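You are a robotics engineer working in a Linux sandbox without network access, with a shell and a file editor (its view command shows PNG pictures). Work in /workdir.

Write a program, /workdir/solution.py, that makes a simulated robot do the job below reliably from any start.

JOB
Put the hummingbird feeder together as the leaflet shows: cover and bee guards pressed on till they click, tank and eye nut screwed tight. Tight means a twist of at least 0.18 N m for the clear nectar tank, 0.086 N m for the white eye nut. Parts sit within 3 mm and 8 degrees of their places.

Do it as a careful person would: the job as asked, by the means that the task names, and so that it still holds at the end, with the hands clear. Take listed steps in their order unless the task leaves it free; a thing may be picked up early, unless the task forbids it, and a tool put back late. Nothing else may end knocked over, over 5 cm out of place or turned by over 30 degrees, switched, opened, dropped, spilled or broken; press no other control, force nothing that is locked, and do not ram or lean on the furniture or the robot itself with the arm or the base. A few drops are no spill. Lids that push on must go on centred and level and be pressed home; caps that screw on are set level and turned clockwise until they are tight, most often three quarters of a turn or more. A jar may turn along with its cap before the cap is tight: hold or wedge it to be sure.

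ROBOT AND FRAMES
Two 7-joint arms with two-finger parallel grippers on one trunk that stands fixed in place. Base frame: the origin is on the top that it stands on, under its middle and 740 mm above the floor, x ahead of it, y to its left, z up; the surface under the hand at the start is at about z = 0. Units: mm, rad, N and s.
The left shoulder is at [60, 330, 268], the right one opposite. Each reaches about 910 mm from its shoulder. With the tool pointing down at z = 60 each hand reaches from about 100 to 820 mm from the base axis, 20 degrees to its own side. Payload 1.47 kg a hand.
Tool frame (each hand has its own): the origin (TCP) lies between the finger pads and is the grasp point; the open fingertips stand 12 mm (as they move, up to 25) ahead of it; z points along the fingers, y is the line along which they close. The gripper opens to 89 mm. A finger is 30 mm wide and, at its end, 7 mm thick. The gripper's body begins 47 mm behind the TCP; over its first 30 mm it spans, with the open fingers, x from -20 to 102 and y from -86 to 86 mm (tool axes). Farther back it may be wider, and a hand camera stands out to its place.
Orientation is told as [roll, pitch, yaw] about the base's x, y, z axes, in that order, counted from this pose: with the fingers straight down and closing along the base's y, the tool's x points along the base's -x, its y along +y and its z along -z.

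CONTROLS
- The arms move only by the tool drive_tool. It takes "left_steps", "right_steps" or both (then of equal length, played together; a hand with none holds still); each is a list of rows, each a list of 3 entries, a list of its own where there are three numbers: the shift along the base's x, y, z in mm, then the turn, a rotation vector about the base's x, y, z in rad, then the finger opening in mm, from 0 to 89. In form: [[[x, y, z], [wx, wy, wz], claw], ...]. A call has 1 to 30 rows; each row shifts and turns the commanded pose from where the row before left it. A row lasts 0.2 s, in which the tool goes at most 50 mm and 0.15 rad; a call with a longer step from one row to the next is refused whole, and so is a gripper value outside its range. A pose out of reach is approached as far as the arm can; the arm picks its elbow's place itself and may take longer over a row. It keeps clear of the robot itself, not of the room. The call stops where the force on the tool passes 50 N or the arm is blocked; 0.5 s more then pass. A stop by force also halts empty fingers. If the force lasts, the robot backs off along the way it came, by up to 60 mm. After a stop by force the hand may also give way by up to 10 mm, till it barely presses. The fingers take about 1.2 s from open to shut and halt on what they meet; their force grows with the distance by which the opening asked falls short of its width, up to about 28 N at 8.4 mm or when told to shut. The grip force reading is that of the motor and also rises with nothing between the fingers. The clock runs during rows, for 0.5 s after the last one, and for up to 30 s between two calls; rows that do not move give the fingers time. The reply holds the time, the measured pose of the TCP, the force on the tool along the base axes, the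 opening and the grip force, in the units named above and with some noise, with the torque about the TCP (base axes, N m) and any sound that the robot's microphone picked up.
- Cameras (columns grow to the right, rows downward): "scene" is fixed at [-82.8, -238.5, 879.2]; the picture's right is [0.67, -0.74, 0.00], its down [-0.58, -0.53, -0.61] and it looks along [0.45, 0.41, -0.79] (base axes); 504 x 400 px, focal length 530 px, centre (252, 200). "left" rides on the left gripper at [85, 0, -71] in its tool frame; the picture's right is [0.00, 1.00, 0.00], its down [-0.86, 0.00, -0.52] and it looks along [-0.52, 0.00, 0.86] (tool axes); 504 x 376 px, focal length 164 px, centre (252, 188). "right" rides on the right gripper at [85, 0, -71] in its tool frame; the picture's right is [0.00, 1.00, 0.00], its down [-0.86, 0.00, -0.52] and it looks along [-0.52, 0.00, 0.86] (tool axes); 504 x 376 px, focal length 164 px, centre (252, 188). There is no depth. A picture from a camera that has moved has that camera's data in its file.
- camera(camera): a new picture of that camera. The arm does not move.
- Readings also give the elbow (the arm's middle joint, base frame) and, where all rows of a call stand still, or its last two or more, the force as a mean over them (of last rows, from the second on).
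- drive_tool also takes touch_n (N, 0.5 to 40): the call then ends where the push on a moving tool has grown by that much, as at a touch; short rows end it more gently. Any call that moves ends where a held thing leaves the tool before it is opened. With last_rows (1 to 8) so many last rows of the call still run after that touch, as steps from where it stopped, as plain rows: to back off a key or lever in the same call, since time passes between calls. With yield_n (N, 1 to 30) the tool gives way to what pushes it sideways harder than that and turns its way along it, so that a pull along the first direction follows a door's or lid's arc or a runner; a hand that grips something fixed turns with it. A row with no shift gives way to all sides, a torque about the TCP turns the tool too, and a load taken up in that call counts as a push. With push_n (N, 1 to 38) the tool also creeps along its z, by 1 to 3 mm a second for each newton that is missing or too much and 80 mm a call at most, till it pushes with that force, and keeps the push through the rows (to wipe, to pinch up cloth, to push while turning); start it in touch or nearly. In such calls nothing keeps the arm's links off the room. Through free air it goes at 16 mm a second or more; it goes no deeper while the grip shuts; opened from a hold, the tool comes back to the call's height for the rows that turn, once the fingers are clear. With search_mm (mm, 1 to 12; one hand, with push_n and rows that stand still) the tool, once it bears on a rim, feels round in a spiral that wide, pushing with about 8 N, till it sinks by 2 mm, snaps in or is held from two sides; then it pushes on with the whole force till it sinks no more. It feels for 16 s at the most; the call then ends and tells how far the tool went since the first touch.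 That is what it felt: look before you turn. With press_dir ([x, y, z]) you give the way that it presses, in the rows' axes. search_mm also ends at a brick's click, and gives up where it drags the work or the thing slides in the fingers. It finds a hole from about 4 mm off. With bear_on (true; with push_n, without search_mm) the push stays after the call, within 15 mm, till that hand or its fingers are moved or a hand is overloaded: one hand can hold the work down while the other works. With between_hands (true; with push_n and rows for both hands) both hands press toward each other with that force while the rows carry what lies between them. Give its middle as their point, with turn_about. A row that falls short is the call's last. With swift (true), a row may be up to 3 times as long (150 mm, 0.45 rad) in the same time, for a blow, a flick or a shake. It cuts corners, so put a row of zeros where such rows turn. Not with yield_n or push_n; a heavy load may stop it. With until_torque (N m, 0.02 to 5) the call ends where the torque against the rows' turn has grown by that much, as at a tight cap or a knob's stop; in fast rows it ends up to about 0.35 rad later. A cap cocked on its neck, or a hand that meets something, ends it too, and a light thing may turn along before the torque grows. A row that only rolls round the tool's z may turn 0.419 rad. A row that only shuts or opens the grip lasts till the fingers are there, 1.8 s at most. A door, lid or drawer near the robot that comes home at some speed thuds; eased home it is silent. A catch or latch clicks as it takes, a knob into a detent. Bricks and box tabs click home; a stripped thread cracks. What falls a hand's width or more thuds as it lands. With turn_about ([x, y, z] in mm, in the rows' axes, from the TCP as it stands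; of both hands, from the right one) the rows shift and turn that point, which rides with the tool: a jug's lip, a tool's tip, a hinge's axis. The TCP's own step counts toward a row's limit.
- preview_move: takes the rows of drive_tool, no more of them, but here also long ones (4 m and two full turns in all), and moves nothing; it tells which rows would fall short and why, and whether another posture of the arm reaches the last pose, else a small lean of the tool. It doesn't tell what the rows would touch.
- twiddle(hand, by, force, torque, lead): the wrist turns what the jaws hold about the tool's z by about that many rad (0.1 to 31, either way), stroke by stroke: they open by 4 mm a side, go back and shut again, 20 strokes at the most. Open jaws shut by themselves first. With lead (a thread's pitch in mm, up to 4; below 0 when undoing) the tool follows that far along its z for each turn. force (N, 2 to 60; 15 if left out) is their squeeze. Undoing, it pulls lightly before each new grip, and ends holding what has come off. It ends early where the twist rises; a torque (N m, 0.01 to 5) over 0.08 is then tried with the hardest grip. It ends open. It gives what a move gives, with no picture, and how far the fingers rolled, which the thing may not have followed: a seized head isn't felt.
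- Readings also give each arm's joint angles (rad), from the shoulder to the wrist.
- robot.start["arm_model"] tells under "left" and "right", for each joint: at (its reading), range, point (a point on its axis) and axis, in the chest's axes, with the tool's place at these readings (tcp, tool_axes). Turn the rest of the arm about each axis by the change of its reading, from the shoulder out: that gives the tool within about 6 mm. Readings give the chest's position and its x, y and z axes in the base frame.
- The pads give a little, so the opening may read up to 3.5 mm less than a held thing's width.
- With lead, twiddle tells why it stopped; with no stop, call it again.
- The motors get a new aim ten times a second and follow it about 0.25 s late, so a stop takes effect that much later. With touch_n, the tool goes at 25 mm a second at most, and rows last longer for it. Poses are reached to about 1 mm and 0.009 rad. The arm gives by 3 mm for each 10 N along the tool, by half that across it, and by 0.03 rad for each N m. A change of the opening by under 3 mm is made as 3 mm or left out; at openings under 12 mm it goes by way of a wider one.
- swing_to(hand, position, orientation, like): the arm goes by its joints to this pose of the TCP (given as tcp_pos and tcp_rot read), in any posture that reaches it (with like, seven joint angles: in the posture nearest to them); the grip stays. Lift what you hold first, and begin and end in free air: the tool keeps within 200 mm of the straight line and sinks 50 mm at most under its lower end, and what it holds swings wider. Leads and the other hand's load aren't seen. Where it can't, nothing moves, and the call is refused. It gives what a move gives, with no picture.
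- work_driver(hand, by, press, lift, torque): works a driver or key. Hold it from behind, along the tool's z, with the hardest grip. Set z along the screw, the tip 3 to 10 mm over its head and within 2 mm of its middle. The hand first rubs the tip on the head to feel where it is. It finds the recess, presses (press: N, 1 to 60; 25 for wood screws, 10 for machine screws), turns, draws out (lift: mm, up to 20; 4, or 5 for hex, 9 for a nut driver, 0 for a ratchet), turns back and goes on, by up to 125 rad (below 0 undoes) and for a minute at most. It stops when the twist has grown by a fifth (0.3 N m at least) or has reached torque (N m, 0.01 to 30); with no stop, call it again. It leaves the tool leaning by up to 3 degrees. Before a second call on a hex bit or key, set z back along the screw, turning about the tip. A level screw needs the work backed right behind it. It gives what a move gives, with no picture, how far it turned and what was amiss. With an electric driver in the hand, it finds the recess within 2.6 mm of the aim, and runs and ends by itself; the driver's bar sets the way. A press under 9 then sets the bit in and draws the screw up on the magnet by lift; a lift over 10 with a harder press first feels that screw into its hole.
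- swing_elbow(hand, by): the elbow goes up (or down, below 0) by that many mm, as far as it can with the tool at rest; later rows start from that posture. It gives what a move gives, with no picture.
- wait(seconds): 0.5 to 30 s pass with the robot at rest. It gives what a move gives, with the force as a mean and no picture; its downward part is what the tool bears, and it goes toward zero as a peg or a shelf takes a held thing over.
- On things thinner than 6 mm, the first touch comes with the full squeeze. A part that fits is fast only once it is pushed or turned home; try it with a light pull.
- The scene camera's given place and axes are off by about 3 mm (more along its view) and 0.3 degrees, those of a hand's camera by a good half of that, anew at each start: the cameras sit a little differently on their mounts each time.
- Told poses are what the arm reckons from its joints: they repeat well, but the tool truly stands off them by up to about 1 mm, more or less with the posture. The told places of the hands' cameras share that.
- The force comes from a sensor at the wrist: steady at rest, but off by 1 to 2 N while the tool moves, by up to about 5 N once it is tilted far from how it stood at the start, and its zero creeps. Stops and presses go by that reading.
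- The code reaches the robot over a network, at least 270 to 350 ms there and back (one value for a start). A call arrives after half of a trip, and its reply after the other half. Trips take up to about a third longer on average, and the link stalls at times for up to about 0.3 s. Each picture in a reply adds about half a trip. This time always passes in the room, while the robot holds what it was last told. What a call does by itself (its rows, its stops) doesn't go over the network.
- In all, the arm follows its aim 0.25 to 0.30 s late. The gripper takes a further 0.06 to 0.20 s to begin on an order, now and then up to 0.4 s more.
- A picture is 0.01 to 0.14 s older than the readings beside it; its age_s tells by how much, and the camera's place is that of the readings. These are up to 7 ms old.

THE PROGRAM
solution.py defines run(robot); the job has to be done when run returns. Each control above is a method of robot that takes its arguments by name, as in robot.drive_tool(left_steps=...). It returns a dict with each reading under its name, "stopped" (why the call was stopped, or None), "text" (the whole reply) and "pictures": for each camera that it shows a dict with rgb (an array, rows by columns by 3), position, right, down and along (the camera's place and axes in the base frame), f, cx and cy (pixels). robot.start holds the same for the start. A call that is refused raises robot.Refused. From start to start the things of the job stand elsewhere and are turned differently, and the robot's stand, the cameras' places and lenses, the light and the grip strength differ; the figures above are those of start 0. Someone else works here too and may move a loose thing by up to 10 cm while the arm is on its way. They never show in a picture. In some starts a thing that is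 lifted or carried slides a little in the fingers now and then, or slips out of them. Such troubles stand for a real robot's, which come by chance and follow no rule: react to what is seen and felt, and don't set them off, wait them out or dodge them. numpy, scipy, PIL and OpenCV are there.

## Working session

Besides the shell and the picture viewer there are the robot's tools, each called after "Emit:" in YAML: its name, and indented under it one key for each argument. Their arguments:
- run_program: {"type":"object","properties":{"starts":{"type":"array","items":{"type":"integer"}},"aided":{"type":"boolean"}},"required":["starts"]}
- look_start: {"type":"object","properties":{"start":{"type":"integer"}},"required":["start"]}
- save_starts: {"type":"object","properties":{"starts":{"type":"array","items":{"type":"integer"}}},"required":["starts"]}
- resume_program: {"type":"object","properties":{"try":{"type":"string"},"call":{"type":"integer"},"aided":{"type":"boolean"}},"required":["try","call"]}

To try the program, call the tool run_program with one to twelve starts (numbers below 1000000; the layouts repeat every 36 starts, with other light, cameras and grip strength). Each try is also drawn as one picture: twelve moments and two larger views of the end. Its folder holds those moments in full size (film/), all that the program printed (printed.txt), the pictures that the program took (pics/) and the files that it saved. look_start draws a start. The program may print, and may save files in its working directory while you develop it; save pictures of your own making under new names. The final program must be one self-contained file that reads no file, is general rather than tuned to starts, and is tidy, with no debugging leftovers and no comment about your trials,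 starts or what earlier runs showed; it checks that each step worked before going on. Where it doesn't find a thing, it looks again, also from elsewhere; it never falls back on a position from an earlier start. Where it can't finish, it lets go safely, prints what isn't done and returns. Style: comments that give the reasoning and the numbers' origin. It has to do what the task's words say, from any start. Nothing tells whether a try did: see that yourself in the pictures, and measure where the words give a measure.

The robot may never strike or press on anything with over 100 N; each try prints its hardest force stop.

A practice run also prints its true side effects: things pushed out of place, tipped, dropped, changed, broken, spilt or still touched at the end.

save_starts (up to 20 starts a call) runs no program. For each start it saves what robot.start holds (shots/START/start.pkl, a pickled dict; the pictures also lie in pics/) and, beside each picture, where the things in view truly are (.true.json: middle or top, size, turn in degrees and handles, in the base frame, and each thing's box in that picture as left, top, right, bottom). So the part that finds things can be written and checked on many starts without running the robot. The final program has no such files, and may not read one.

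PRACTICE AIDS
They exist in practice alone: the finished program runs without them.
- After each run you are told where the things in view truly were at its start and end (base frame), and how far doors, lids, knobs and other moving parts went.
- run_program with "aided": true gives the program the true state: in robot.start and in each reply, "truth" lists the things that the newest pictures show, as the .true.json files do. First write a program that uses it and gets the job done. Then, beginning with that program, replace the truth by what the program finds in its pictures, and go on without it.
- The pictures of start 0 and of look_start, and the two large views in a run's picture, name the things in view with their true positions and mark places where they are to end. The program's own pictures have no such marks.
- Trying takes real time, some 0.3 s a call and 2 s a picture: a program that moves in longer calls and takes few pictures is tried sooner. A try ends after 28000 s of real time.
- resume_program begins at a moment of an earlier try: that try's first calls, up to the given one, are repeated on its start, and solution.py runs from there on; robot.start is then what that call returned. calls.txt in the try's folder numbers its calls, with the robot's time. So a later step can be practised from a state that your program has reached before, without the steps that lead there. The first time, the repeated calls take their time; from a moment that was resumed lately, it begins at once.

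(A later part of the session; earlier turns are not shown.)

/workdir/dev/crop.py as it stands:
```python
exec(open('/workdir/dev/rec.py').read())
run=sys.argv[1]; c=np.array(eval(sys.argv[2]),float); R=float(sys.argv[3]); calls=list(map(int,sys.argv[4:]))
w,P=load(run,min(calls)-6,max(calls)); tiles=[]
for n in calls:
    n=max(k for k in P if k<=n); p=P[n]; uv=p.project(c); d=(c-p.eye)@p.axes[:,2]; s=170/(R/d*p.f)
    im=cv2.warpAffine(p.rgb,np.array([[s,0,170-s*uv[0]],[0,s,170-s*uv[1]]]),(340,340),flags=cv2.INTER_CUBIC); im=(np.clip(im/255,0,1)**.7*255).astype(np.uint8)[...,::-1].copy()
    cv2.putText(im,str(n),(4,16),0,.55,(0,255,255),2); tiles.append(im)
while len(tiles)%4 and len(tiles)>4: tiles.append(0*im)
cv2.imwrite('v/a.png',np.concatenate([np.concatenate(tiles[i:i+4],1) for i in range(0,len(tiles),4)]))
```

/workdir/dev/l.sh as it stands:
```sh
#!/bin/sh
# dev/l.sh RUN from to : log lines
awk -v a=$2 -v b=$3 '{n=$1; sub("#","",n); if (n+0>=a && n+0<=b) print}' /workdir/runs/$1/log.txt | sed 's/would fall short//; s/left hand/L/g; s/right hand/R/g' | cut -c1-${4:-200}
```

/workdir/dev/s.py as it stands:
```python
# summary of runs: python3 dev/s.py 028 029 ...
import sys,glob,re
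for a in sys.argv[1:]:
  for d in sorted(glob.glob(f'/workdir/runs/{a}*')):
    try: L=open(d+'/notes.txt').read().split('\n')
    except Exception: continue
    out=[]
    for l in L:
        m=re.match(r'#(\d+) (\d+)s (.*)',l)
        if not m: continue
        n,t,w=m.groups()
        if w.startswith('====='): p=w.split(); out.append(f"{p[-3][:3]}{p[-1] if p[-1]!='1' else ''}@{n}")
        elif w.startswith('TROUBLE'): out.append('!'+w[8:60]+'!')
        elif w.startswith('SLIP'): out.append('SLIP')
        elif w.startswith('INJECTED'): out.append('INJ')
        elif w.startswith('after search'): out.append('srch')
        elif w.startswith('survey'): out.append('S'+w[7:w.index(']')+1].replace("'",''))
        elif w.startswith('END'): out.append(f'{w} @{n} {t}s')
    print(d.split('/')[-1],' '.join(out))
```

```bash
cd /workdir; python3 dev/s.py 056; awk '/===== tank try 1/{f=1} f' runs/056_start72/notes.txt | cut -c1-230 | head -150
```

```text
056_start126 S[] cov@55 per@106 per@162 per@189 per@222 per2@251 per3@279 flo@311 flo@339 flo@368 flo@398 gua@434 gua@469 gua@502 gua@547 tan@580 SLIP tan2@608 tan3@667 hat@739 moa@769 nut@799 nut2@827 END [] @971 2232s
056_start68 S[] cov@47 per@103 per@130 per@162 per@195 flo@229 flo@259 flo@291 flo@319 gua@355 gua@400 gua@431 gua@477 tan@523 tan2@550 hat@610 moa@646 nut@676 nut2@704 END [] @842 1849s
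056_start69 S[] cov@49 per@96 per@134 per@166 per@194 flo@230 flo@259 flo@290 !the grip on the flower failed! flo2@303 flo@339 gua@365 gua@406 gua@435 gua@480 tan@513 tan2@554 hat@627 moa@658 !the ant moat has slipped out! moa2@683 !the ant moat has slipped out! moa3@704 nut@739 !the eye nut has slipped out! nut2@771 nut3@803 nut4@830 END [] @961 2079s
056_start71 S[] cov@46 per@96 per@128 per@159 per@207 flo@238 flo@264 flo@293 flo@325 gua@362 gua@398 gua@433 gua@465 tan@512 tan2@558 SLIP tan3@588 hat@649 moa@683 nut@715 nut2@741 nut3@766 nut4@791 nut5@822 END [] @973 2275s
056_start72 S[] cov@46 per@99 per@132 per@168 per2@195 per@231 flo@261 flo@291 flo@323 flo@354 gua@385 gua@419 gua@463 gua@504 tan@542 hat@619 SLIP hat2@677 hat3@747 hat4@815 hat5@879 hat6@942 hat7@1013 hat8@1080 hat9@1147 hat10@1217 hat11@1286 hat12@1354 hat13@1427 hat14@1496 hat15@1567 END ['1 x rain hat not fitted', '1 x ant moat not fitted', '1 x eye nut not fitted'] @1647 3165s
056_start73 S[] cov@48 per@101 per@136 per@184 per@218 flo@246 flo@277 flo@307 flo@336 gua@365 gua@397 gua@432 gua@469 tan@509 tan2@541 hat@603 moa@634 nut@663 nut2@693 END [] @821 1774s
#542 854s ===== tank try 1
#542 854s plan tank [361.4 644.4   5. ] yaw -0.1 tilt 0.9 left Seat cost 1.11 w 54.0 lean 1>0 to [458. 260.  28.]
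#547 859s inspect tank True [364.1 643.5   5. ] yaw -1.2 tilt 1.2  19
#547 859s plan tank [364.1 643.5   5. ] yaw -1.2 tilt 1.2 left Seat cost 1.11 w 54.0 lean 1>0 to [458. 260.  28.]
#562 879s held tank [ 0.59 -0.09  0.83] [ 0.8  -1.79 -0.13] moved 1.57 found 0.59 0.87
#562 879s feeder covered basin [457.9 260.   16. ] yaw 70.2 tilt 0.0 0.88 turn 0.00 0.88 [457.9 260.   16. ] yaw 70.2 tilt 0.0
#566 888s touch tank [ 0.51 -0.27 17.29]
#567 892s after push {} [ 0.81 -0.17 17.19]
#568 927s after push {'search_mm': 3} [-0.79 -2.67 10.29]
#571 954s twist 0.00 4.71 False [457.4 259.1 163.2] [-0.9  1.5  6. ]
#572 959s pull -0.20
#579 976s held tank [-0.99 -0.72  1.25] [ 0.87 -3.73  0.06] moved 2.76 found 0.54 0.78
#579 976s feeder covered basin [463.5 260.8  16. ] yaw 72.8 tilt 0.0 0.59 turn -43.00 0.90 [463.6 260.8  16. ] yaw 29.6 tilt 0.0
#587 989s touch tank [ 0.65  0.17 17.19]
#588 992s after push {} [ 0.95  0.67 17.09]
#589 1029s after push {'search_mm': 3} [ 0.55  1.27 11.49]
#592 1045s twist 0.00 1.51 True [464.2 261.9 155.5] [-0.6  0.6  0.1]
#594 1051s tighten 0.16 16.20 [ 3.5 -1.7 -1.1] [-0.2 -1.2 13.8]
#596 1057s tighten 0.17 16.20 [ 3.1 -0.8 -1.2] [ 1.4 -2.4 14.4]
#598 1063s tighten 0.12 18.36 [ 2.1 -0.9 -1.3] [ 1.7 -2.5 17.3]
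#600 1071s tighten 0.14 20.52 [ 0.1  0.  -1.6] [ 0.9 -1.1 18.8]
#602 1077s tighten 0.27 22.68 [ 0.2  1.3 -1.7] [-0.9  1.4 21.1]
#604 1083s tighten 0.26 22.68 [ 0.3  0.6 -1.6] [ 0.9  1.3 20.4]
#606 1089s tighten 0.30 24.84 [ 1.1 -0.1 -1.9] [ 0.1  1.3 23.9]
#614 1102s feeder covered basin [463.3 263.7  16. ] yaw 34.7 tilt 0.0 0.15 turn 1.00 0.15 [463.3 263.7  16. ] yaw 34.7 tilt 0.0
#614 1102s feeder covered basin [436.6 281.7  16. ] yaw 28.5 tilt 0.0 0.55 turn 31.00 0.77 [436.4 281.7  16. ] yaw 58.7 tilt 0.0
#619 1108s feeder covered basin [436.  281.9  16. ] yaw 58.9 tilt 0.0 0.74 turn 0.00 0.74 [436.  281.9  16. ] yaw 58.9 tilt 0.0
#619 1108s feeder covered basin [436.  281.9  16. ] yaw 58.9 tilt 0.0 0.74 turn 0.00 0.74 [436.  281.9  16. ] yaw 58.9 tilt 0.0
#619 1109s seated tank 0.36 0.52
#619 1109s ===== rain hat try 1
#619 1109s plan rain hat [374.3 494.3   0.3] yaw 0.1 tilt 0.3 left Seat cost 0.16 w 24.0 lean 0>0 to [436. 282. 136.]
#624 1115s inspect rain hat True [374.8 494.1   0.1] yaw 0.3 tilt 0.1  19
#624 1115s plan rain hat [374.8 494.1   0.1] yaw 0.3 tilt 0.1 left Seat cost 0.16 w 24.0 lean 0>0 to [436. 282. 136.]
#638 1132s held rain hat [ 0.76  0.12 -0.14] [ 0.21 -0.22 -0.09] moved 0.66 found 0.89 1.00
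#638 1132s feeder covered basin [436.3 281.4  16. ] yaw 59.1 tilt 0.0 0.67 turn 0.00 0.67 [436.3 281.4  16. ] yaw 59.1 tilt 0.0
#638 1133s feeder covered basin [402.  275.7  16. ] yaw 58.1 tilt 0.0 0.19 turn 24.00 0.16 [407.  276.9  16. ] yaw 80.7 tilt 0.0
#643 1149s touch rain hat [ 1.2  -0.07 51.17]
#644 1154s after push {} [ 3.2  -0.37 49.77]
#645 1175s after push {'search_mm': 3} [ 4.6   0.33 39.67]
#649 1191s pull -0.20
#655 1199s held rain hat [1.53 0.28 0.23] [ 0.08  9.23 -0.35] moved 4.01 found 0.09 0.94
#655 1199s SLIP
#655 1199s feeder covered basin [436.1 279.3  16. ] yaw 57.5 tilt 0.0 0.16 turn -22.00 0.15 [438.6 278.4  16. ] yaw 38.0 tilt 0.0
#655 1199s feeder covered basin [414.9 295.9  16. ] yaw 59.2 tilt 0.0 0.81 turn 0.00 0.81 [414.9 295.9  16. ] yaw 59.2 tilt 0.0
#659 1206s held rain hat [ 0.39 -0.09  0.03] [ 0.07 -0.06  0.08] moved 0.45 found 0.95 0.95
#659 1206s feeder covered basin [414.9 295.9  16. ] yaw 59.2 tilt 0.0 0.84 turn 0.00 0.84 [414.9 295.9  16. ] yaw 59.2 tilt 0.0
#665 1230s pull -0.10
#671 1241s held rain hat [-0.46  0.    0.44] [-0.03 -0.41  0.1 ] moved 0.32 found 0.93 0.95
#677 1252s ===== rain hat try 2
#677 1253s plan rain hat [159.4 680.2   1.1] yaw -105.4 tilt 0.3 left Seat cost 0.16 w 24.0 lean 0>0 to [415. 296. 136.]
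#682 1259s inspect rain hat True [159.2 679.7   0. ] yaw -0.1 tilt 0.0  19
#682 1259s plan rain hat [159.2 679.7   0. ] yaw -0.1 tilt 0.0 left Seat cost 0.16 w 24.0 lean 0>0 to [415. 296. 136.]
#697 1277s held rain hat [ 0.9  -0.18 -0.1 ] [-0.02 -0.12  0.05] moved 0.86 found 0.79 1.00
#697 1277s feeder covered basin [415.1 295.8  16. ] yaw 59.3 tilt 0.0 0.85 turn 0.00 0.85 [415.1 295.8  16. ] yaw 59.3 tilt 0.0
#705 1302s pull -0.20
#711 1309s held rain hat [ 1.04  0.12 -0.64] [ 0.12 -0.05  0.01] moved 0.65 found 0.68 0.94
#711 1310s feeder covered basin [414.9 295.8  16. ] yaw 59.3 tilt 0.0 0.82 turn 0.00 0.82 [414.9 295.8  16. ] yaw 59.3 tilt 0.0
#719 1337s pull -0.40
#725 1345s held rain hat [ 0.91  0.44 -0.25] [ 0.06 -0.14 -0.14] moved 0.92 found 0.72 1.00
#725 1345s feeder covered basin [414.8 295.6  16. ] yaw 59.4 tilt 0.0 0.83 turn 0.00 0.83 [414.8 295.6  16. ] yaw 59.4 tilt 0.0
#735 1375s pull 0.20
#741 1386s held rain hat [ 1.06  0.3  -0.35] [ 0.26 -0.17  0.  ] moved 0.88 found 0.65 0.99
#747 1398s ===== rain hat try 3
#747 1398s plan rain hat [439.9  -0.3   0.3] yaw 134.6 tilt 0.2 left Seat cost 0.16 w 24.0 lean 0>0 to [415. 296. 136.]
#752 1402s inspect rain hat True [440.2  -1.1   0.1] yaw -0.4 tilt 0.1  19
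#752 1403s plan rain hat [440.2  -1.1   0.1] yaw -0.4 tilt 0.1 left Seat cost 0.16 w 24.0 lean 0>0 to [415. 296. 136.]
#764 1420s held rain hat [ 0.25  0.63 -0.16] [ 0.05  0.16 -0.11] moved 0.81 found 0.92 1.00
#764 1420s feeder covered basin [414.9 295.6  16. ] yaw 59.1 tilt 0.0 0.83 turn 0.00 0.83 [414.9 295.6  16. ] yaw 59.1 tilt 0.0
#772 1448s pull 0.00
#778 1455s held rain hat [ 0.54  0.4  -0.18] [0.09 0.19 0.04] moved 0.67 found 0.86 0.95
#778 1456s feeder covered basin [414.7 295.6  16. ] yaw 59.2 tilt 0.0 0.83 turn 0.00 0.83 [414.7 295.6  16. ] yaw 59.2 tilt 0.0
#788 1483s pull 0.00
#794 1489s held rain hat [ 0.32 -0.03 -0.42] [-0.02  0.1   0.01] moved 0.17 found 1.00 1.00
#794 1489s feeder covered basin [414.6 295.5  16. ] yaw 59.5 tilt 0.0 0.80 turn 0.00 0.80 [414.6 295.5  16. ] yaw 59.5 tilt 0.0
#794 1489s feeder covered basin [414.6 295.5  16. ] yaw 59.5 tilt 0.0 0.80 turn 0.00 0.80 [414.6 295.5  16. ] yaw 59.5 tilt 0.0
#802 1513s pull 0.10
#808 1522s held rain hat [ 0.37  0.12 -0.22] [ 0.27 -0.02 -0.27] moved 0.37 found 0.93 0.97
#815 1534s ===== rain hat try 4
#815 1534s plan rain hat [440.1   0.1   0.4] yaw 135.1 tilt 0.1 left Seat cost 0.16 w 24.0 lean 0>0 to [415. 296. 136.]
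#820 1538s inspect rain hat True [440.   -0.1   0.1] yaw -0.3 tilt 0.0  19
#820 1538s plan rain hat [440.   -0.1   0.1] yaw -0.3 tilt 0.0 left Seat cost 0.16 w 24.0 lean 0>0 to [415. 296. 136.]
#835 1556s held rain hat [ 0.73  0.47 -0.64] [ 0.07 -0.03  0.33] moved 0.71 found 0.83 1.00
#835 1556s feeder covered basin [414.8 295.6  16. ] yaw 59.3 tilt 0.0 0.80 turn 0.00 0.80 [414.8 295.6  16. ] yaw 59.3 tilt 0.0
#842 1584s pull 0.00
#848 1590s held rain hat [ 0.28  0.28 -0.51] [0.1  0.03 0.19] moved 0.40 found 0.98 1.00
#848 1590s feeder covered basin [414.8 295.6  16. ] yaw 59.4 tilt 0.0 0.82 turn 0.00 0.82 [414.8 295.6  16. ] yaw 59.4 tilt 0.0
#855 1616s pull -0.10
#861 1623s held rain hat [ 0.7   0.33 -0.46] [0.05 0.   0.41] moved 0.64 found 0.88 1.00
#861 1623s feeder covered basin [414.9 295.8  16. ] yaw 59.2 tilt 0.0 0.82 turn 0.00 0.82 [414.9 295.8  16. ] yaw 59.2 tilt 0.0
#867 1647s pull 0.10
#873 1659s held rain hat [ 0.57  0.22 -0.35] [ 0.13 -0.03 -0.08] moved 0.43 found 0.97 1.00
#879 1671s ===== rain hat try 5
#879 1671s plan rain hat [440.2  -0.3   0.3] yaw 135.0 tilt 0.2 left Seat cost 0.16 w 24.0 lean 0>0 to [415. 296. 136.]
#884 1675s inspect rain hat True [440.1  -0.7   0. ] yaw 0.1 tilt 0.0  19
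#884 1676s plan rain hat [440.1  -0.7   0. ] yaw 0.1 tilt 0.0 left Seat cost 0.16 w 24.0 lean 0>0 to [415. 296. 136.]
#895 1690s held rain hat [ 0.32  0.57 -0.61] [ 0.06 -0.07 -0.07] moved 0.75 found 0.95 0.99
#895 1691s feeder covered basin [414.7 295.8  16. ] yaw 59.1 tilt 0.0 0.84 turn 0.00 0.84 [414.7 295.8  16. ] yaw 59.1 tilt 0.0
#905 1716s pull 0.30
#911 1722s held rain hat [ 0.53  0.27 -0.75] [ 0.02 -0.15 -0.1 ] moved 0.47 found 0.95 0.99
#911 1722s feeder covered basin [414.8 295.7  16. ] yaw 59.2 tilt 0.0 0.82 turn 0.00 0.82 [414.8 295.7  16. ] yaw 59.2 tilt 0.0
#918 1746s pull -0.30
#924 1753s held rain hat [ 0.28  0.2  -0.26] [ 0.05 -0.07 -0.08] moved 0.28 found 0.99 0.99
#924 1753s feeder covered basin [414.7 295.7  16. ] yaw 59.3 tilt 0.0 0.81 turn 0.00 0.81 [414.7 295.7  16. ] yaw 59.3 tilt 0.0
#930 1776s pull 0.30
#936 1786s held rain hat [-0.61  0.17  0.12] [ 0.23 -0.16  0.09] moved 0.61 found 0.71 0.71
#942 1799s ===== rain hat try 6
#942 1799s plan rain hat [440.   -0.3   0. ] yaw 135.0 tilt 0.1 left Seat cost 0.16 w 24.0 lean 0>0 to [415. 296. 136.]
#947 1803s inspect rain hat True [439.9  -0.6   0.1] yaw 135.0 tilt 0.1  19
#947 1803s plan rain hat [439.9  -0.6   0.1] yaw 135.0 tilt 0.1 left Seat cost 0.16 w 24.0 lean 0>0 to [415. 296. 136.]
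#959 1817s held rain hat [ 0.75  0.59 -0.43] [-0.11 -0.13  0.02] moved 0.91 found 0.76 1.00
#959 1818s feeder covered basin [414.7 295.7  16. ] yaw 59.3 tilt 0.0 0.82 turn 0.00 0.82 [414.7 295.7  16. ] yaw 59.3 tilt 0.0
#966 1841s pull 0.20
#972 1849s held rain hat [ 0.49  0.17 -0.53] [-0.08 -0.19  0.17] moved 0.39 found 0.97 1.00
#972 1849s feeder covered basin [414.7 295.7  16. ] yaw 59.2 tilt 0.0 0.84 turn 0.00 0.84 [414.7 295.7  16. ] yaw 59.2 tilt 0.0
#982 1874s pull -0.10
#988 1880s held rain hat [ 0.56  0.31 -0.15] [-0.07 -0.3   0.05] moved 0.60 found 0.95 0.99
#988 1880s feeder covered basin [414.5 295.6  16. ] yaw 59.6 tilt 0.0 0.83 turn 0.00 0.83 [414.5 295.6  16. ] yaw 59.6 tilt 0.0
#997 1904s pull 0.20
#1003 1912s held rain hat [ 0.53  0.17 -0.39] [ 0.12 -0.07  0.15] moved 0.36 found 0.98 0.99
#1013 1927s ===== rain hat try 7
#1013 1927s plan rain hat [440.9  -0.2  -0.1] yaw 135.0 tilt 0.2 left Seat cost 0.16 w 24.0 lean 0>0 to [415. 296. 136.]
#1018 1931s inspect rain hat True [440.8  -0.5   0.1] yaw 0.3 tilt 0.1  19
#1018 1931s plan rain hat [440.8  -0.5   0.1] yaw 0.3 tilt 0.1 left Seat cost 0.16 w 24.0 lean 0>0 to [415. 296. 136.]
#1030 1947s held rain hat [ 0.54 -0.02 -0.82] [ 0.18 -0.06  0.22] moved 0.41 found 0.93 0.98
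#1030 1947s feeder covered basin [414.7 295.9  16. ] yaw 59.2 tilt 0.0 0.84 turn 0.00 0.84 [414.7 295.9  16. ] yaw 59.2 tilt 0.0
#1038 1972s pull -0.10
#1044 1981s held rain hat [ 0.7   0.17 -0.33] [ 0.16 -0.12 -0.01] moved 0.50 found 0.88 0.99
#1044 1981s feeder covered basin [414.7 295.7  16. ] yaw 59.3 tilt 0.0 0.84 turn 0.00 0.84 [414.7 295.7  16. ] yaw 59.3 tilt 0.0
#1051 2007s pull 0.20
#1057 2016s held rain hat [ 0.88  0.19 -0.33] [ 0.25 -0.07  0.24] moved 0.71 found 0.81 1.00
#1057 2016s feeder covered basin [414.8 295.8  16. ] yaw 59.3 tilt 0.0 0.83 turn 0.00 0.83 [414.8 295.8  16. ] yaw 59.3 tilt 0.0
#1067 2047s pull 0.10
#1073 2060s held rain hat [ 0.51  0.25 -0.18] [ 0.31 -0.05  0.24] moved 0.48 found 0.98 1.00
#1080 2074s ===== rain hat try 8
#1080 2074s plan rain hat [440.6  -0.1   0.1] yaw 135.4 tilt 0.2 left Seat cost 0.16 w 24.0 lean 0>0 to [415. 296. 136.]
#1085 2078s inspect rain hat True [440.8  -0.5   0.1] yaw 0.1 tilt 0.1  19
#1085 2078s plan rain hat [440.8  -0.5   0.1] yaw 0.1 tilt 0.1 left Seat cost 0.16 w 24.0 lean 0>0 to [415. 296. 136.]
#1101 2095s held rain hat [-0.05  0.66 -0.79] [ 0.46 -0.21  0.09] moved 1.03 found 0.97 1.00
#1101 2095s feeder covered basin [414.7 295.8  16. ] yaw 59.5 tilt 0.0 0.85 turn 0.00 0.85 [414.7 295.8  16. ] yaw 59.5 tilt 0.0
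#1107 2119s pull 0.30
#1113 2125s held rain hat [ 0.19  0.18 -0.74] [ 0.51 -0.34  0.38] moved 0.60 found 0.95 0.99
#1113 2126s feeder covered basin [414.7 295.8  16. ] yaw 59.3 tilt 0.0 0.81 turn 0.00 0.81 [414.7 295.8  16. ] yaw 59.3 tilt 0.0
#1121 2149s pull 0.30
#1127 2155s held rain hat [ 0.35  0.26 -0.8 ] [ 0.31 -0.28  0.51] moved 0.65 found 0.99 1.00
#1127 2155s feeder covered basin [414.8 295.9  16. ] yaw 59.2 tilt 0.0 0.81 turn 0.00 0.81 [414.8 295.9  16. ] yaw 59.2 tilt 0.0
#1134 2179s pull 0.20
#1140 2189s held rain hat [-0.03  0.12 -0.41] [ 0.4  -0.4   0.16] moved 0.46 found 0.89 0.90
#1147 2201s ===== rain hat try 9
#1147 2201s plan rain hat [440.1  -0.1  -0.1] yaw 135.0 tilt 0.3 left Seat cost 0.16 w 24.0 lean 0>0 to [415. 296. 136.]
#1152 2205s inspect rain hat True [439.    0.2   0.1] yaw 134.8 tilt 0.1  19
```

View /workdir/runs/056_start72/film.png

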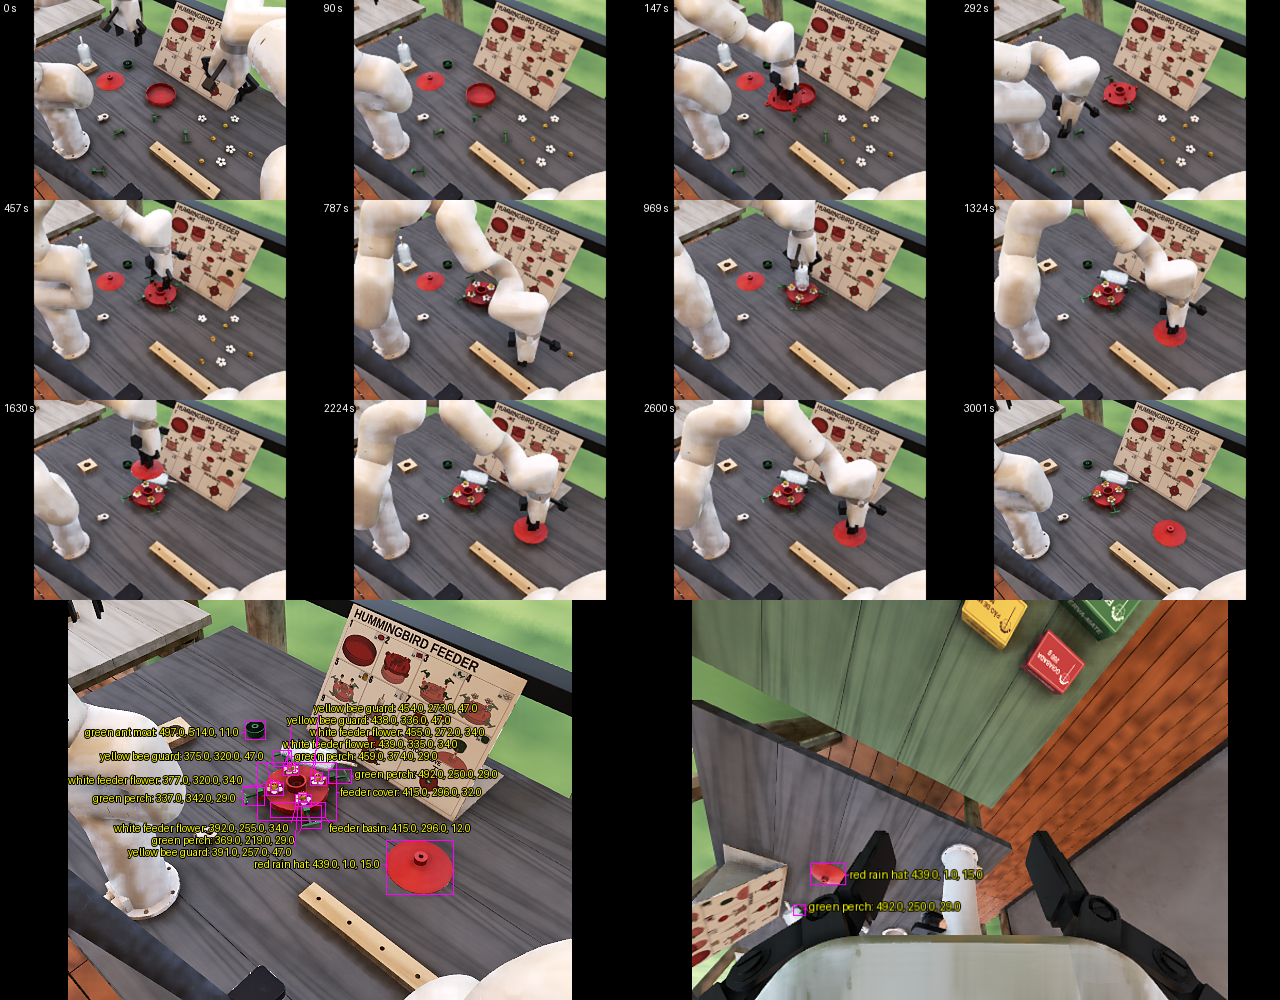

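```bash
cd /workdir && dev/l.sh 056_start72 560 660 250
```

```text
560 cam l 
561 dri l 2  p [498.7, 174.4, 208.4] r [ 0.01 -0.   -1.13] F [-0.8, -0.5, -0.2] Tz 0.01 op 53.6 sw 0 q7 2.356 
562 cam l 
#562 879s held tank [ 0.59 -0.09  0.83] [ 0.8  -1.79 -0.13] moved 1.57 found 0.59 0.87
#562 879s feeder covered basin [457.9 260.   16. ] yaw 70.2 tilt 0.0 0.88 turn 0.00 0.88 [457.9 260.   16. ] yaw 70.2 tilt 0.0
563 pre l 
564 dri l 3  p [457.4, 260.6, 205.0] r [ 0.    0.01 -1.13] F [-0.6, -0.4, -0.5] Tz 0.01 op 53.6 sw 0 q7 2.189 
565 dri l 13 {'touch_n': 4} p [457.8, 260.4, 178.9] r [ 0.   -0.   -1.13] F [-0.5, -0.1, -0.5] Tz 0.01 op 53.6 sw 0 q7 2.183 
566 dri l 24 {'touch_n': 7} p [458.1, 260.4, 170.7] r [ 0.   -0.   -1.13] F [-0.8, -0.1, 0.9] Tz 0.0 op 53.6 sw 0 q7 2.183 ['stopped in row 9 (L): touch']
#566 888s touch tank [ 0.51 -0.27 17.29]
567 dri l 5 {'push_n': 9} p [458.4, 260.5, 170.6] r [-0.   -0.01 -1.13] F [-1.5, 0.7, 7.2] Tz -0.01 op 53.6 sw 0 q7 2.178 
#567 892s after push {} [ 0.81 -0.17 17.19]
568 dri l 5 {'push_n': 9, 'search_mm': 3} p [456.8, 258.0, 163.7] r [ 0.01 -0.   -1.1 ] F [-0.3, -0.4, 0.8] Tz 0.02 op 53.6 sw 0 q7 2.218 ['the left tool went since the first touch: [-1.6, -2.4, -7.2]', 'stopped in row 5 (L): it sank and bears again,
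#568 927s after push {'search_mm': 3} [-0.79 -2.67 10.29]
569 wai l 0 {'seconds': 0.5} p [456.8, 258.2, 163.7] r [ 0.01 -0.   -1.1 ] F [-0.6, -0.2, 0.5] Tz 0.02 op 53.6 sw 0 q7 2.217 
570 dri l 24 {'push_n': 7, 'until_torque': 0.108} p [457.3, 259.1, 163.3] r [ 0.01 -0.01  0.47] F [-0.9, 1.3, 6.3] Tz 0.03 op 53.6 sw -2 q7 -2.447 
571 wai l 0 {'seconds': 0.5} p [457.4, 259.1, 163.2] r [ 0.01 -0.01  0.47] F [-0.9, 1.5, 6.0] Tz 0.01 op 53.6 sw -2 q7 -2.447 
#571 954s twist 0.00 4.71 False [457.4 259.1 163.2] [-0.9  1.5  6. ]
572 dri l 6  p [456.9, 258.2, 167.0] r [0.01 0.   0.46] F [-0.5, -0.1, -0.3] Tz 0.01 op 53.6 sw -2 q7 -2.461 
#572 959s pull -0.20
573 dri l 1  p [456.7, 258.5, 183.3] r [0.01 0.   0.46] F [-0.2, -0.2, -0.2] Tz 0.01 op 53.6 sw -3 q7 -2.457 
574 pre l 
575 dri l 30  p [447.9, 191.1, 208.1] r [-0.01 -0.01 -3.09] F [-0.2, 0.0, -0.3] Tz 0.01 op 53.6 sw 1 q7 0.389 
576 dri l 20  p [435.4, 142.8, 208.2] r [-0.01 -0.   -1.13] F [-0.4, -0.1, -0.6] Tz 0.01 op 53.6 sw 3 q7 2.429 
577 cam l 
578 dri l 2  p [499.2, 175.4, 208.6] r [ 0.    0.   -1.13] F [-0.3, -0.2, -0.2] Tz 0.02 op 53.6 sw 0 q7 2.353 
579 cam l 
#579 976s held tank [-0.99 -0.72  1.25] [ 0.87 -3.73  0.06] moved 2.76 found 0.54 0.78
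#579 976s feeder covered basin [463.5 260.8  16. ] yaw 72.8 tilt 0.0 0.59 turn -43.00 0.90 [463.6 260.8  16. ] yaw 29.6 tilt 0.0
580 pre l 
581 dri l 8  p [462.9, 261.5, 204.8] r [ 0.   -0.   -1.84] F [-0.3, -0.1, -0.4] Tz 0.01 op 53.6 sw 1 q7 1.452 
582 dri l 13 {'touch_n': 4} p [464.3, 260.8, 178.6] r [ 0.   -0.   -1.84] F [-0.3, -0.2, 0.0] Tz 0.01 op 53.6 sw 1 q7 1.449 
583 dri l 1  p [463.3, 261.5, 179.8] r [ 0.   -0.   -1.84] F [-0.3, -0.2, -0.1] Tz 0.01 op 53.6 sw 1 q7 1.456 
584 dri l 1  p [464.4, 261.8, 179.5] r [-0.    0.01 -1.85] F [-0.3, -0.4, -0.6] Tz 0.01 op 53.6 sw 1 q7 1.461 
585 dri l 1  p [463.5, 260.9, 178.9] r [ 0.   -0.01 -1.84] F [-0.3, -0.3, -0.4] Tz 0.01 op 53.6 sw 1 q7 1.449 
586 dri l 1  p [464.2, 261.8, 179.9] r [ 0.   -0.01 -1.84] F [-0.4, -0.1, -0.5] Tz 0.02 op 53.6 sw 1 q7 1.447 
587 dri l 25 {'touch_n': 7} p [464.4, 261.7, 170.6] r [ 0.    0.   -1.84] F [-0.6, -0.1, 0.6] Tz 0.01 op 53.6 sw 1 q7 1.456 ['stopped in row 10 (L): touch']
#587 989s touch tank [ 0.65  0.17 17.19]
588 dri l 5 {'push_n': 9} p [464.7, 262.2, 170.5] r [ 0.    0.   -1.84] F [-1.9, 0.6, 7.2] Tz 0.0 op 53.6 sw 1 q7 1.452 
#588 992s after push {} [ 0.95  0.67 17.09]
589 dri l 5 {'push_n': 9, 'search_mm': 3} p [464.3, 262.8, 164.9] r [ 0.01  0.   -1.82] F [-0.7, 1.5, 6.5] Tz -0.02 op 53.6 sw 1 q7 1.468 ['the left tool went since the first touch: [-0.5, 0.5, -5.6]']
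#589 1029s after push {'search_mm': 3} [ 0.55  1.27 11.49]
590 wai l 0 {'seconds': 0.5} p [464.4, 262.9, 164.8] r [ 0.01  0.   -1.82] F [-0.3, 1.5, 6.2] Tz -0.01 op 53.6 sw 1 q7 1.47 
591 dri l 20 {'push_n': 7, 'until_torque': 0.108} p [464.1, 262.1, 155.5] r [ 0.01 -0.    2.94] F [-0.6, 0.5, 0.7] Tz -0.02 op 53.6 sw 0 q7 -0.051 ['stopped in row 9 (L): the torque grew by the amount asked']
592 wai l 0 {'seconds': 0.5} p [464.2, 261.9, 155.5] r [ 0.01 -0.    2.95] F [-0.6, 0.6, 0.1] Tz 0.0 op 53.6 sw 0 q7 -0.047 
#592 1045s twist 0.00 1.51 True [464.2 261.9 155.5] [-0.6  0.6  0.1]
593 dri l 4 {'push_n': 16.2} p [467.5, 260.4, 154.4] r [0.01 0.01 2.89] F [-0.9, -1.1, 14.3] Tz 0.19 op 53.6 sw 0 q7 -0.101 
594 wai l 0 {'seconds': 0.5} p [467.7, 260.2, 154.4] r [0.01 0.01 2.89] F [-0.2, -1.2, 13.8] Tz 0.11 op 53.6 sw 0 q7 -0.103 
#594 1051s tighten 0.16 16.20 [ 3.5 -1.7 -1.1] [-0.2 -1.2 13.8]
595 dri l 4 {'push_n': 16.2} p [467.1, 261.2, 154.4] r [0.02 0.02 2.84] F [0.8, -2.6, 14.7] Tz 0.22 op 53.6 sw 0 q7 -0.169 
596 wai l 0 {'seconds': 0.5} p [467.3, 261.1, 154.3] r [0.02 0.01 2.83] F [1.4, -2.4, 14.4] Tz 0.09 op 53.6 sw 0 q7 -0.173 
#596 1057s tighten 0.17 16.20 [ 3.1 -0.8 -1.2] [ 1.4 -2.4 14.4]
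597 dri l 4 {'push_n': 18.36} p [466.4, 261.1, 154.2] r [0.02 0.02 2.77] F [1.6, -2.4, 17.2] Tz 0.16 op 53.6 sw 0 q7 -0.23 
598 wai l 0 {'seconds': 0.5} p [466.3, 261.0, 154.2] r [0.02 0.02 2.77] F [1.7, -2.5, 17.3] Tz 0.06 op 53.6 sw 0 q7 -0.234 
#598 1063s tighten 0.12 18.36 [ 2.1 -0.9 -1.3] [ 1.7 -2.5 17.3]
599 dri l 4 {'push_n': 20.52} p [464.7, 261.4, 153.9] r [0.02 0.02 2.71] F [2.6, -2.6, 18.0] Tz 0.15 op 53.6 sw 0 q7 -0.29 
600 wai l 0 {'seconds': 0.5} p [464.3, 261.9, 153.9] r [0.02 0.02 2.71] F [0.9, -1.1, 18.8] Tz 0.1 op 53.6 sw 0 q7 -0.297 
#600 1071s tighten 0.14 20.52 [ 0.1  0.  -1.6] [ 0.9 -1.1 18.8]
601 dri l 4 {'push_n': 22.68} p [464.5, 262.9, 153.8] r [0.01 0.03 2.66] F [-1.0, 1.0, 21.4] Tz 0.25 op 53.2 sw 0 q7 -0.347 
602 wai l 0 {'seconds': 0.5} p [464.4, 263.2, 153.8] r [0.01 0.03 2.66] F [-0.9, 1.4, 21.1] Tz 0.25 op 53.2 sw 0 q7 -0.346 
#602 1077s tighten 0.27 22.68 [ 0.2  1.3 -1.7] [-0.9  1.4 21.1]
603 dri l 4 {'push_n': 22.68} p [464.5, 262.5, 153.9] r [0.01 0.02 2.6 ] F [0.8, 1.2, 20.3] Tz 0.27 op 53.2 sw 0 q7 -0.401 
604 wai l 0 {'seconds': 0.5} p [464.5, 262.5, 153.9] r [0.01 0.02 2.6 ] F [0.9, 1.3, 20.4] Tz 0.21 op 53.2 sw 0 q7 -0.403 
#604 1083s tighten 0.26 22.68 [ 0.3  0.6 -1.6] [ 0.9  1.3 20.4]
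605 dri l 4 {'push_n': 24.84} p [465.2, 261.9, 153.6] r [0.01 0.03 2.54] F [-0.3, 1.6, 24.0] Tz 0.3 op 53.2 sw 0 q7 -0.457 
606 wai l 0 {'seconds': 0.5} p [465.3, 261.8, 153.6] r [0.01 0.02 2.54] F [0.1, 1.3, 23.9] Tz 0.26 op 53.2 sw 0 q7 -0.457 
#606 1089s tighten 0.30 24.84 [ 1.1 -0.1 -1.9] [ 0.1  1.3 23.9]
607 dri l 6 {'push_n': 3} p [464.7, 261.7, 153.8] r [0.02 0.01 2.53] F [-0.8, 0.8, 3.3] Tz 0.03 op 53.2 sw 0 q7 -0.466 
608 dri l 1  p [464.1, 261.1, 151.8] r [ 0.02 -0.    2.53] F [0.1, -0.2, 0.2] Tz 0.02 op 66.1 sw 0 q7 -0.457 
609 dri l 4  p [464.6, 261.1, 196.6] r [ 0.01 -0.    2.53] F [-0.2, -0.2, -0.1] Tz 0.01 op 66.1 sw 0 q7 -0.457 
610 pre l 
611 dri l 4  p [396.2, 312.2, 252.8] r [0.01 0.   2.53] F [0.0, 0.1, 0.1] Tz 0.01 op 88.9 sw -1 q7 -0.55 
612 cam l 
613 dri l 2  p [465.8, 264.1, 253.4] r [ 0.02 -0.01  2.53] F [-0.4, -0.1, -0.1] Tz 0.0 op 88.9 sw 0 q7 -0.464 
614 cam l 
#614 1102s feeder covered basin [463.3 263.7  16. ] yaw 34.7 tilt 0.0 0.15 turn 1.00 0.15 [463.3 263.7  16. ] yaw 34.7 tilt 0.0
#614 1102s feeder covered basin [436.6 281.7  16. ] yaw 28.5 tilt 0.0 0.55 turn 31.00 0.77 [436.4 281.7  16. ] yaw 58.7 tilt 0.0
615 pre l 
616 dri l 3  p [369.7, 331.3, 252.7] r [ 0.01 -0.    2.53] F [-0.1, -0.3, 0.1] Tz 0.02 op 88.9 sw -3 q7 -0.583 
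617 cam l 
618 dri l 2  p [437.3, 284.9, 253.0] r [ 0.02 -0.    2.53] F [-0.3, -0.2, 0.0] Tz 0.02 op 88.9 sw 0 q7 -0.501 
619 cam l 
#619 1108s feeder covered basin [436.  281.9  16. ] yaw 58.9 tilt 0.0 0.74 turn 0.00 0.74 [436.  281.9  16. ] yaw 58.9 tilt 0.0
#619 1108s feeder covered basin [436.  281.9  16. ] yaw 58.9 tilt 0.0 0.74 turn 0.00 0.74 [436.  281.9  16. ] yaw 58.9 tilt 0.0
#619 1109s seated tank 0.36 0.52
#619 1109s ===== rain hat try 1
#619 1109s plan rain hat [374.3 494.3   0.3] yaw 0.1 tilt 0.3 left Seat cost 0.16 w 24.0 lean 0>0 to [436. 282. 136.]
620 pre l 
621 dri l 13  p [300.5, 452.4, 97.8] r [ 0.   -0.   -2.61] F [-0.4, 0.0, 0.1] Tz 0.02 op 88.9 sw -5 q7 0.145 
622 cam l 
623 dri l 2  p [375.0, 494.6, 97.6] r [ 0.01  0.01 -2.61] F [0.0, 0.1, 0.2] Tz 0.02 op 88.9 sw -2 q7 0.073 
624 cam l 
#624 1115s inspect rain hat True [374.8 494.1   0.1] yaw 0.3 tilt 0.1  19
#624 1115s plan rain hat [374.8 494.1   0.1] yaw 0.3 tilt 0.1 left Seat cost 0.16 w 24.0 lean 0>0 to [436. 282. 136.]
625 dri l 1  p [374.9, 494.1, 98.7] r [ 0.01  0.01 -2.61] F [-0.2, -0.2, 0.0] Tz 0.01 op 36.1 sw -2 q7 0.073 
626 dri l 1  p [373.7, 494.8, 60.5] r [-0.    0.   -2.61] F [-0.2, -0.1, 0.2] Tz 0.02 op 36.1 sw -1 q7 0.066 
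627 pre l 
628 dri l 1  p [375.1, 493.3, 59.5] r [ 0.01  0.   -2.61] F [-0.2, -0.2, 0.2] Tz 0.01 op 36.1 sw -1 q7 0.052 
629 dri l 1  p [375.5, 494.9, 61.0] r [-0.   -0.01 -2.61] F [-0.2, 0.0, 0.2] Tz 0.02 op 36.1 sw -1 q7 0.061 
630 dri l 1  p [374.6, 493.9, 59.4] r [-0.    0.   -2.61] F [0.0, -0.2, 0.0] Tz 0.01 op 36.1 sw -1 q7 0.068 
631 dri l 5 {'touch_n': 5} p [374.4, 494.1, 42.2] r [ 0.01  0.   -2.61] F [-0.2, 0.2, 0.4] Tz 0.01 op 36.1 sw 0 q7 0.031 
632 dri l 1  p [374.4, 494.0, 42.1] r [ 0.01  0.   -2.61] F [-0.2, 0.1, 0.3] Tz 0.01 op 23.6 sw 0 q7 0.033 
633 dri l 2  p [374.8, 494.3, 64.0] r [-0.    0.   -2.61] F [-0.4, -0.1, -0.4] Tz 0.01 op 23.6 sw -1 q7 0.073 
634 pre l 
635 dri l 14  p [339.1, 212.9, 273.8] r [ 0.   -0.    3.13] F [-0.2, -0.2, -0.2] Tz 0.02 op 23.6 sw 11 q7 0.241 
636 cam l 
637 dri l 2  p [341.1, 284.1, 274.3] r [ 0.   -0.    3.12] F [-0.5, -0.1, -0.2] Tz 0.02 op 23.6 sw 5 q7 0.08 
638 cam l 
#638 1132s held rain hat [ 0.76  0.12 -0.14] [ 0.21 -0.22 -0.09] moved 0.66 found 0.89 1.00
#638 1132s feeder covered basin [436.3 281.4  16. ] yaw 59.1 tilt 0.0 0.67 turn 0.00 0.67 [436.3 281.4  16. ] yaw 59.1 tilt 0.0
#638 1133s feeder covered basin [402.  275.7  16. ] yaw 58.1 tilt 0.0 0.19 turn 24.00 0.16 [407.  276.9  16. ] yaw 80.7 tilt 0.0
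639 pre l 
640 dri l 3  p [436.8, 281.5, 270.1] r [0.   0.01 3.12] F [-0.5, 0.2, 0.2] Tz 0.02 op 23.6 sw 2 q7 0.084 
641 dri l 13 {'touch_n': 4} p [434.8, 281.3, 246.0] r [-0.01 -0.    3.12] F [-0.2, 0.0, -0.4] Tz 0.01 op 23.6 sw 2 q7 0.089 
642 dri l 1  p [436.1, 281.7, 244.6] r [ 0.01 -0.    3.13] F [-0.2, -0.2, -0.3] Tz 0.02 op 23.6 sw 2 q7 0.087 
643 dri l 30 {'touch_n': 7} p [437.1, 281.3, 229.2] r [0.01 0.01 3.13] F [0.3, -0.4, 1.5] Tz 0.01 op 23.6 sw 2 q7 0.084 ['stopped in row 15 (L): touch']
#643 1149s touch rain hat [ 1.2  -0.07 51.17]
644 dri l 5 {'push_n': 9} p [439.1, 281.0, 227.8] r [0.01 0.02 3.13] F [1.4, -1.4, 6.1] Tz 0.01 op 23.6 sw 2 q7 0.082 
#644 1154s after push {} [ 3.2  -0.37 49.77]
645 dri l 5 {'push_n': 9, 'search_mm': 3} p [440.5, 281.7, 217.7] r [0.01 0.01 3.13] F [-0.1, -0.1, -0.2] Tz 0.01 op 23.6 sw 2 q7 0.08 ['the left tool went since the first touch: [2.1, 0.9, -9.8]', 'stopped in row 5 (L): it sank and bears again, or i
#645 1175s after push {'search_mm': 3} [ 4.6   0.33 39.67]
646 dri l 1  p [440.7, 281.9, 222.4] r [0.01 0.02 3.13] F [-0.4, -0.2, -0.3] Tz 0.01 op 23.6 sw 2 q7 0.08 
647 dri l 30 {'touch_n': 7} p [441.3, 281.8, 177.4] r [0.01 0.01 3.13] F [-0.3, -0.2, -0.1] Tz 0.01 op 23.6 sw 1 q7 0.082 ['heard: thud']
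648 dri l 7 {'touch_n': 7} p [441.0, 281.7, 166.6] r [0.01 0.01 3.13] F [-0.2, -0.2, 0.0] Tz 0.01 op 23.6 sw 1 q7 0.082 
649 dri l 6  p [440.6, 281.5, 173.2] r [0.01 0.01 3.13] F [-0.4, 0.0, -0.1] Tz 0.01 op 23.6 sw 1 q7 0.082 
#649 1191s pull -0.20
650 dri l 2  p [440.2, 281.5, 249.8] r [0.01 0.01 3.13] F [-0.2, 0.0, -0.5] Tz 0.01 op 23.6 sw 2 q7 0.082 
651 pre l 
652 dri l 5  p [341.1, 212.8, 273.4] r [0.   0.01 3.13] F [-0.2, 0.0, -0.4] Tz 0.01 op 23.6 sw 11 q7 0.253 
653 cam l 
654 dri l 2  p [341.9, 283.3, 273.8] r [ 0.   -0.01  3.13] F [-0.3, -0.4, -0.4] Tz 0.02 op 23.6 sw 4 q7 0.099 
655 cam l 
#655 1199s held rain hat [1.53 0.28 0.23] [ 0.08  9.23 -0.35] moved 4.01 found 0.09 0.94
#655 1199s SLIP
#655 1199s feeder covered basin [436.1 279.3  16. ] yaw 57.5 tilt 0.0 0.16 turn -22.00 0.15 [438.6 278.4  16. ] yaw 38.0 tilt 0.0
#655 1199s feeder covered basin [414.9 295.9  16. ] yaw 59.2 tilt 0.0 0.81 turn 0.00 0.81 [414.9 295.9  16. ] yaw 59.2 tilt 0.0
656 dri l 2  p [318.2, 227.1, 274.0] r [0.   0.   3.12] F [-0.4, 0.0, -0.2] Tz 0.01 op 23.6 sw 11 q7 0.227 
657 cam l 
658 dri l 2  p [320.5, 297.2, 274.6] r [-0.   -0.    3.12] F [-0.3, -0.2, 0.1] Tz 0.01 op 23.6 sw 3 q7 0.073 
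659 cam l 
#659 1206s held rain hat [ 0.39 -0.09  0.03] [ 0.07 -0.06  0.08] moved 0.45 found 0.95 0.95
#659 1206s feeder covered basin [414.9 295.9  16. ] yaw 59.2 tilt 0.0 0.84 turn 0.00 0.84 [414.9 295.9  16. ] yaw 59.2 tilt 0.0
660 pre l 
```

```bash
cd /workdir && python3 dev/crop.py 056_start72 "(448,272,70)" 130 560 562 577 579 612 614 617 619 636 638 653 655
```

```text
(no output)
```

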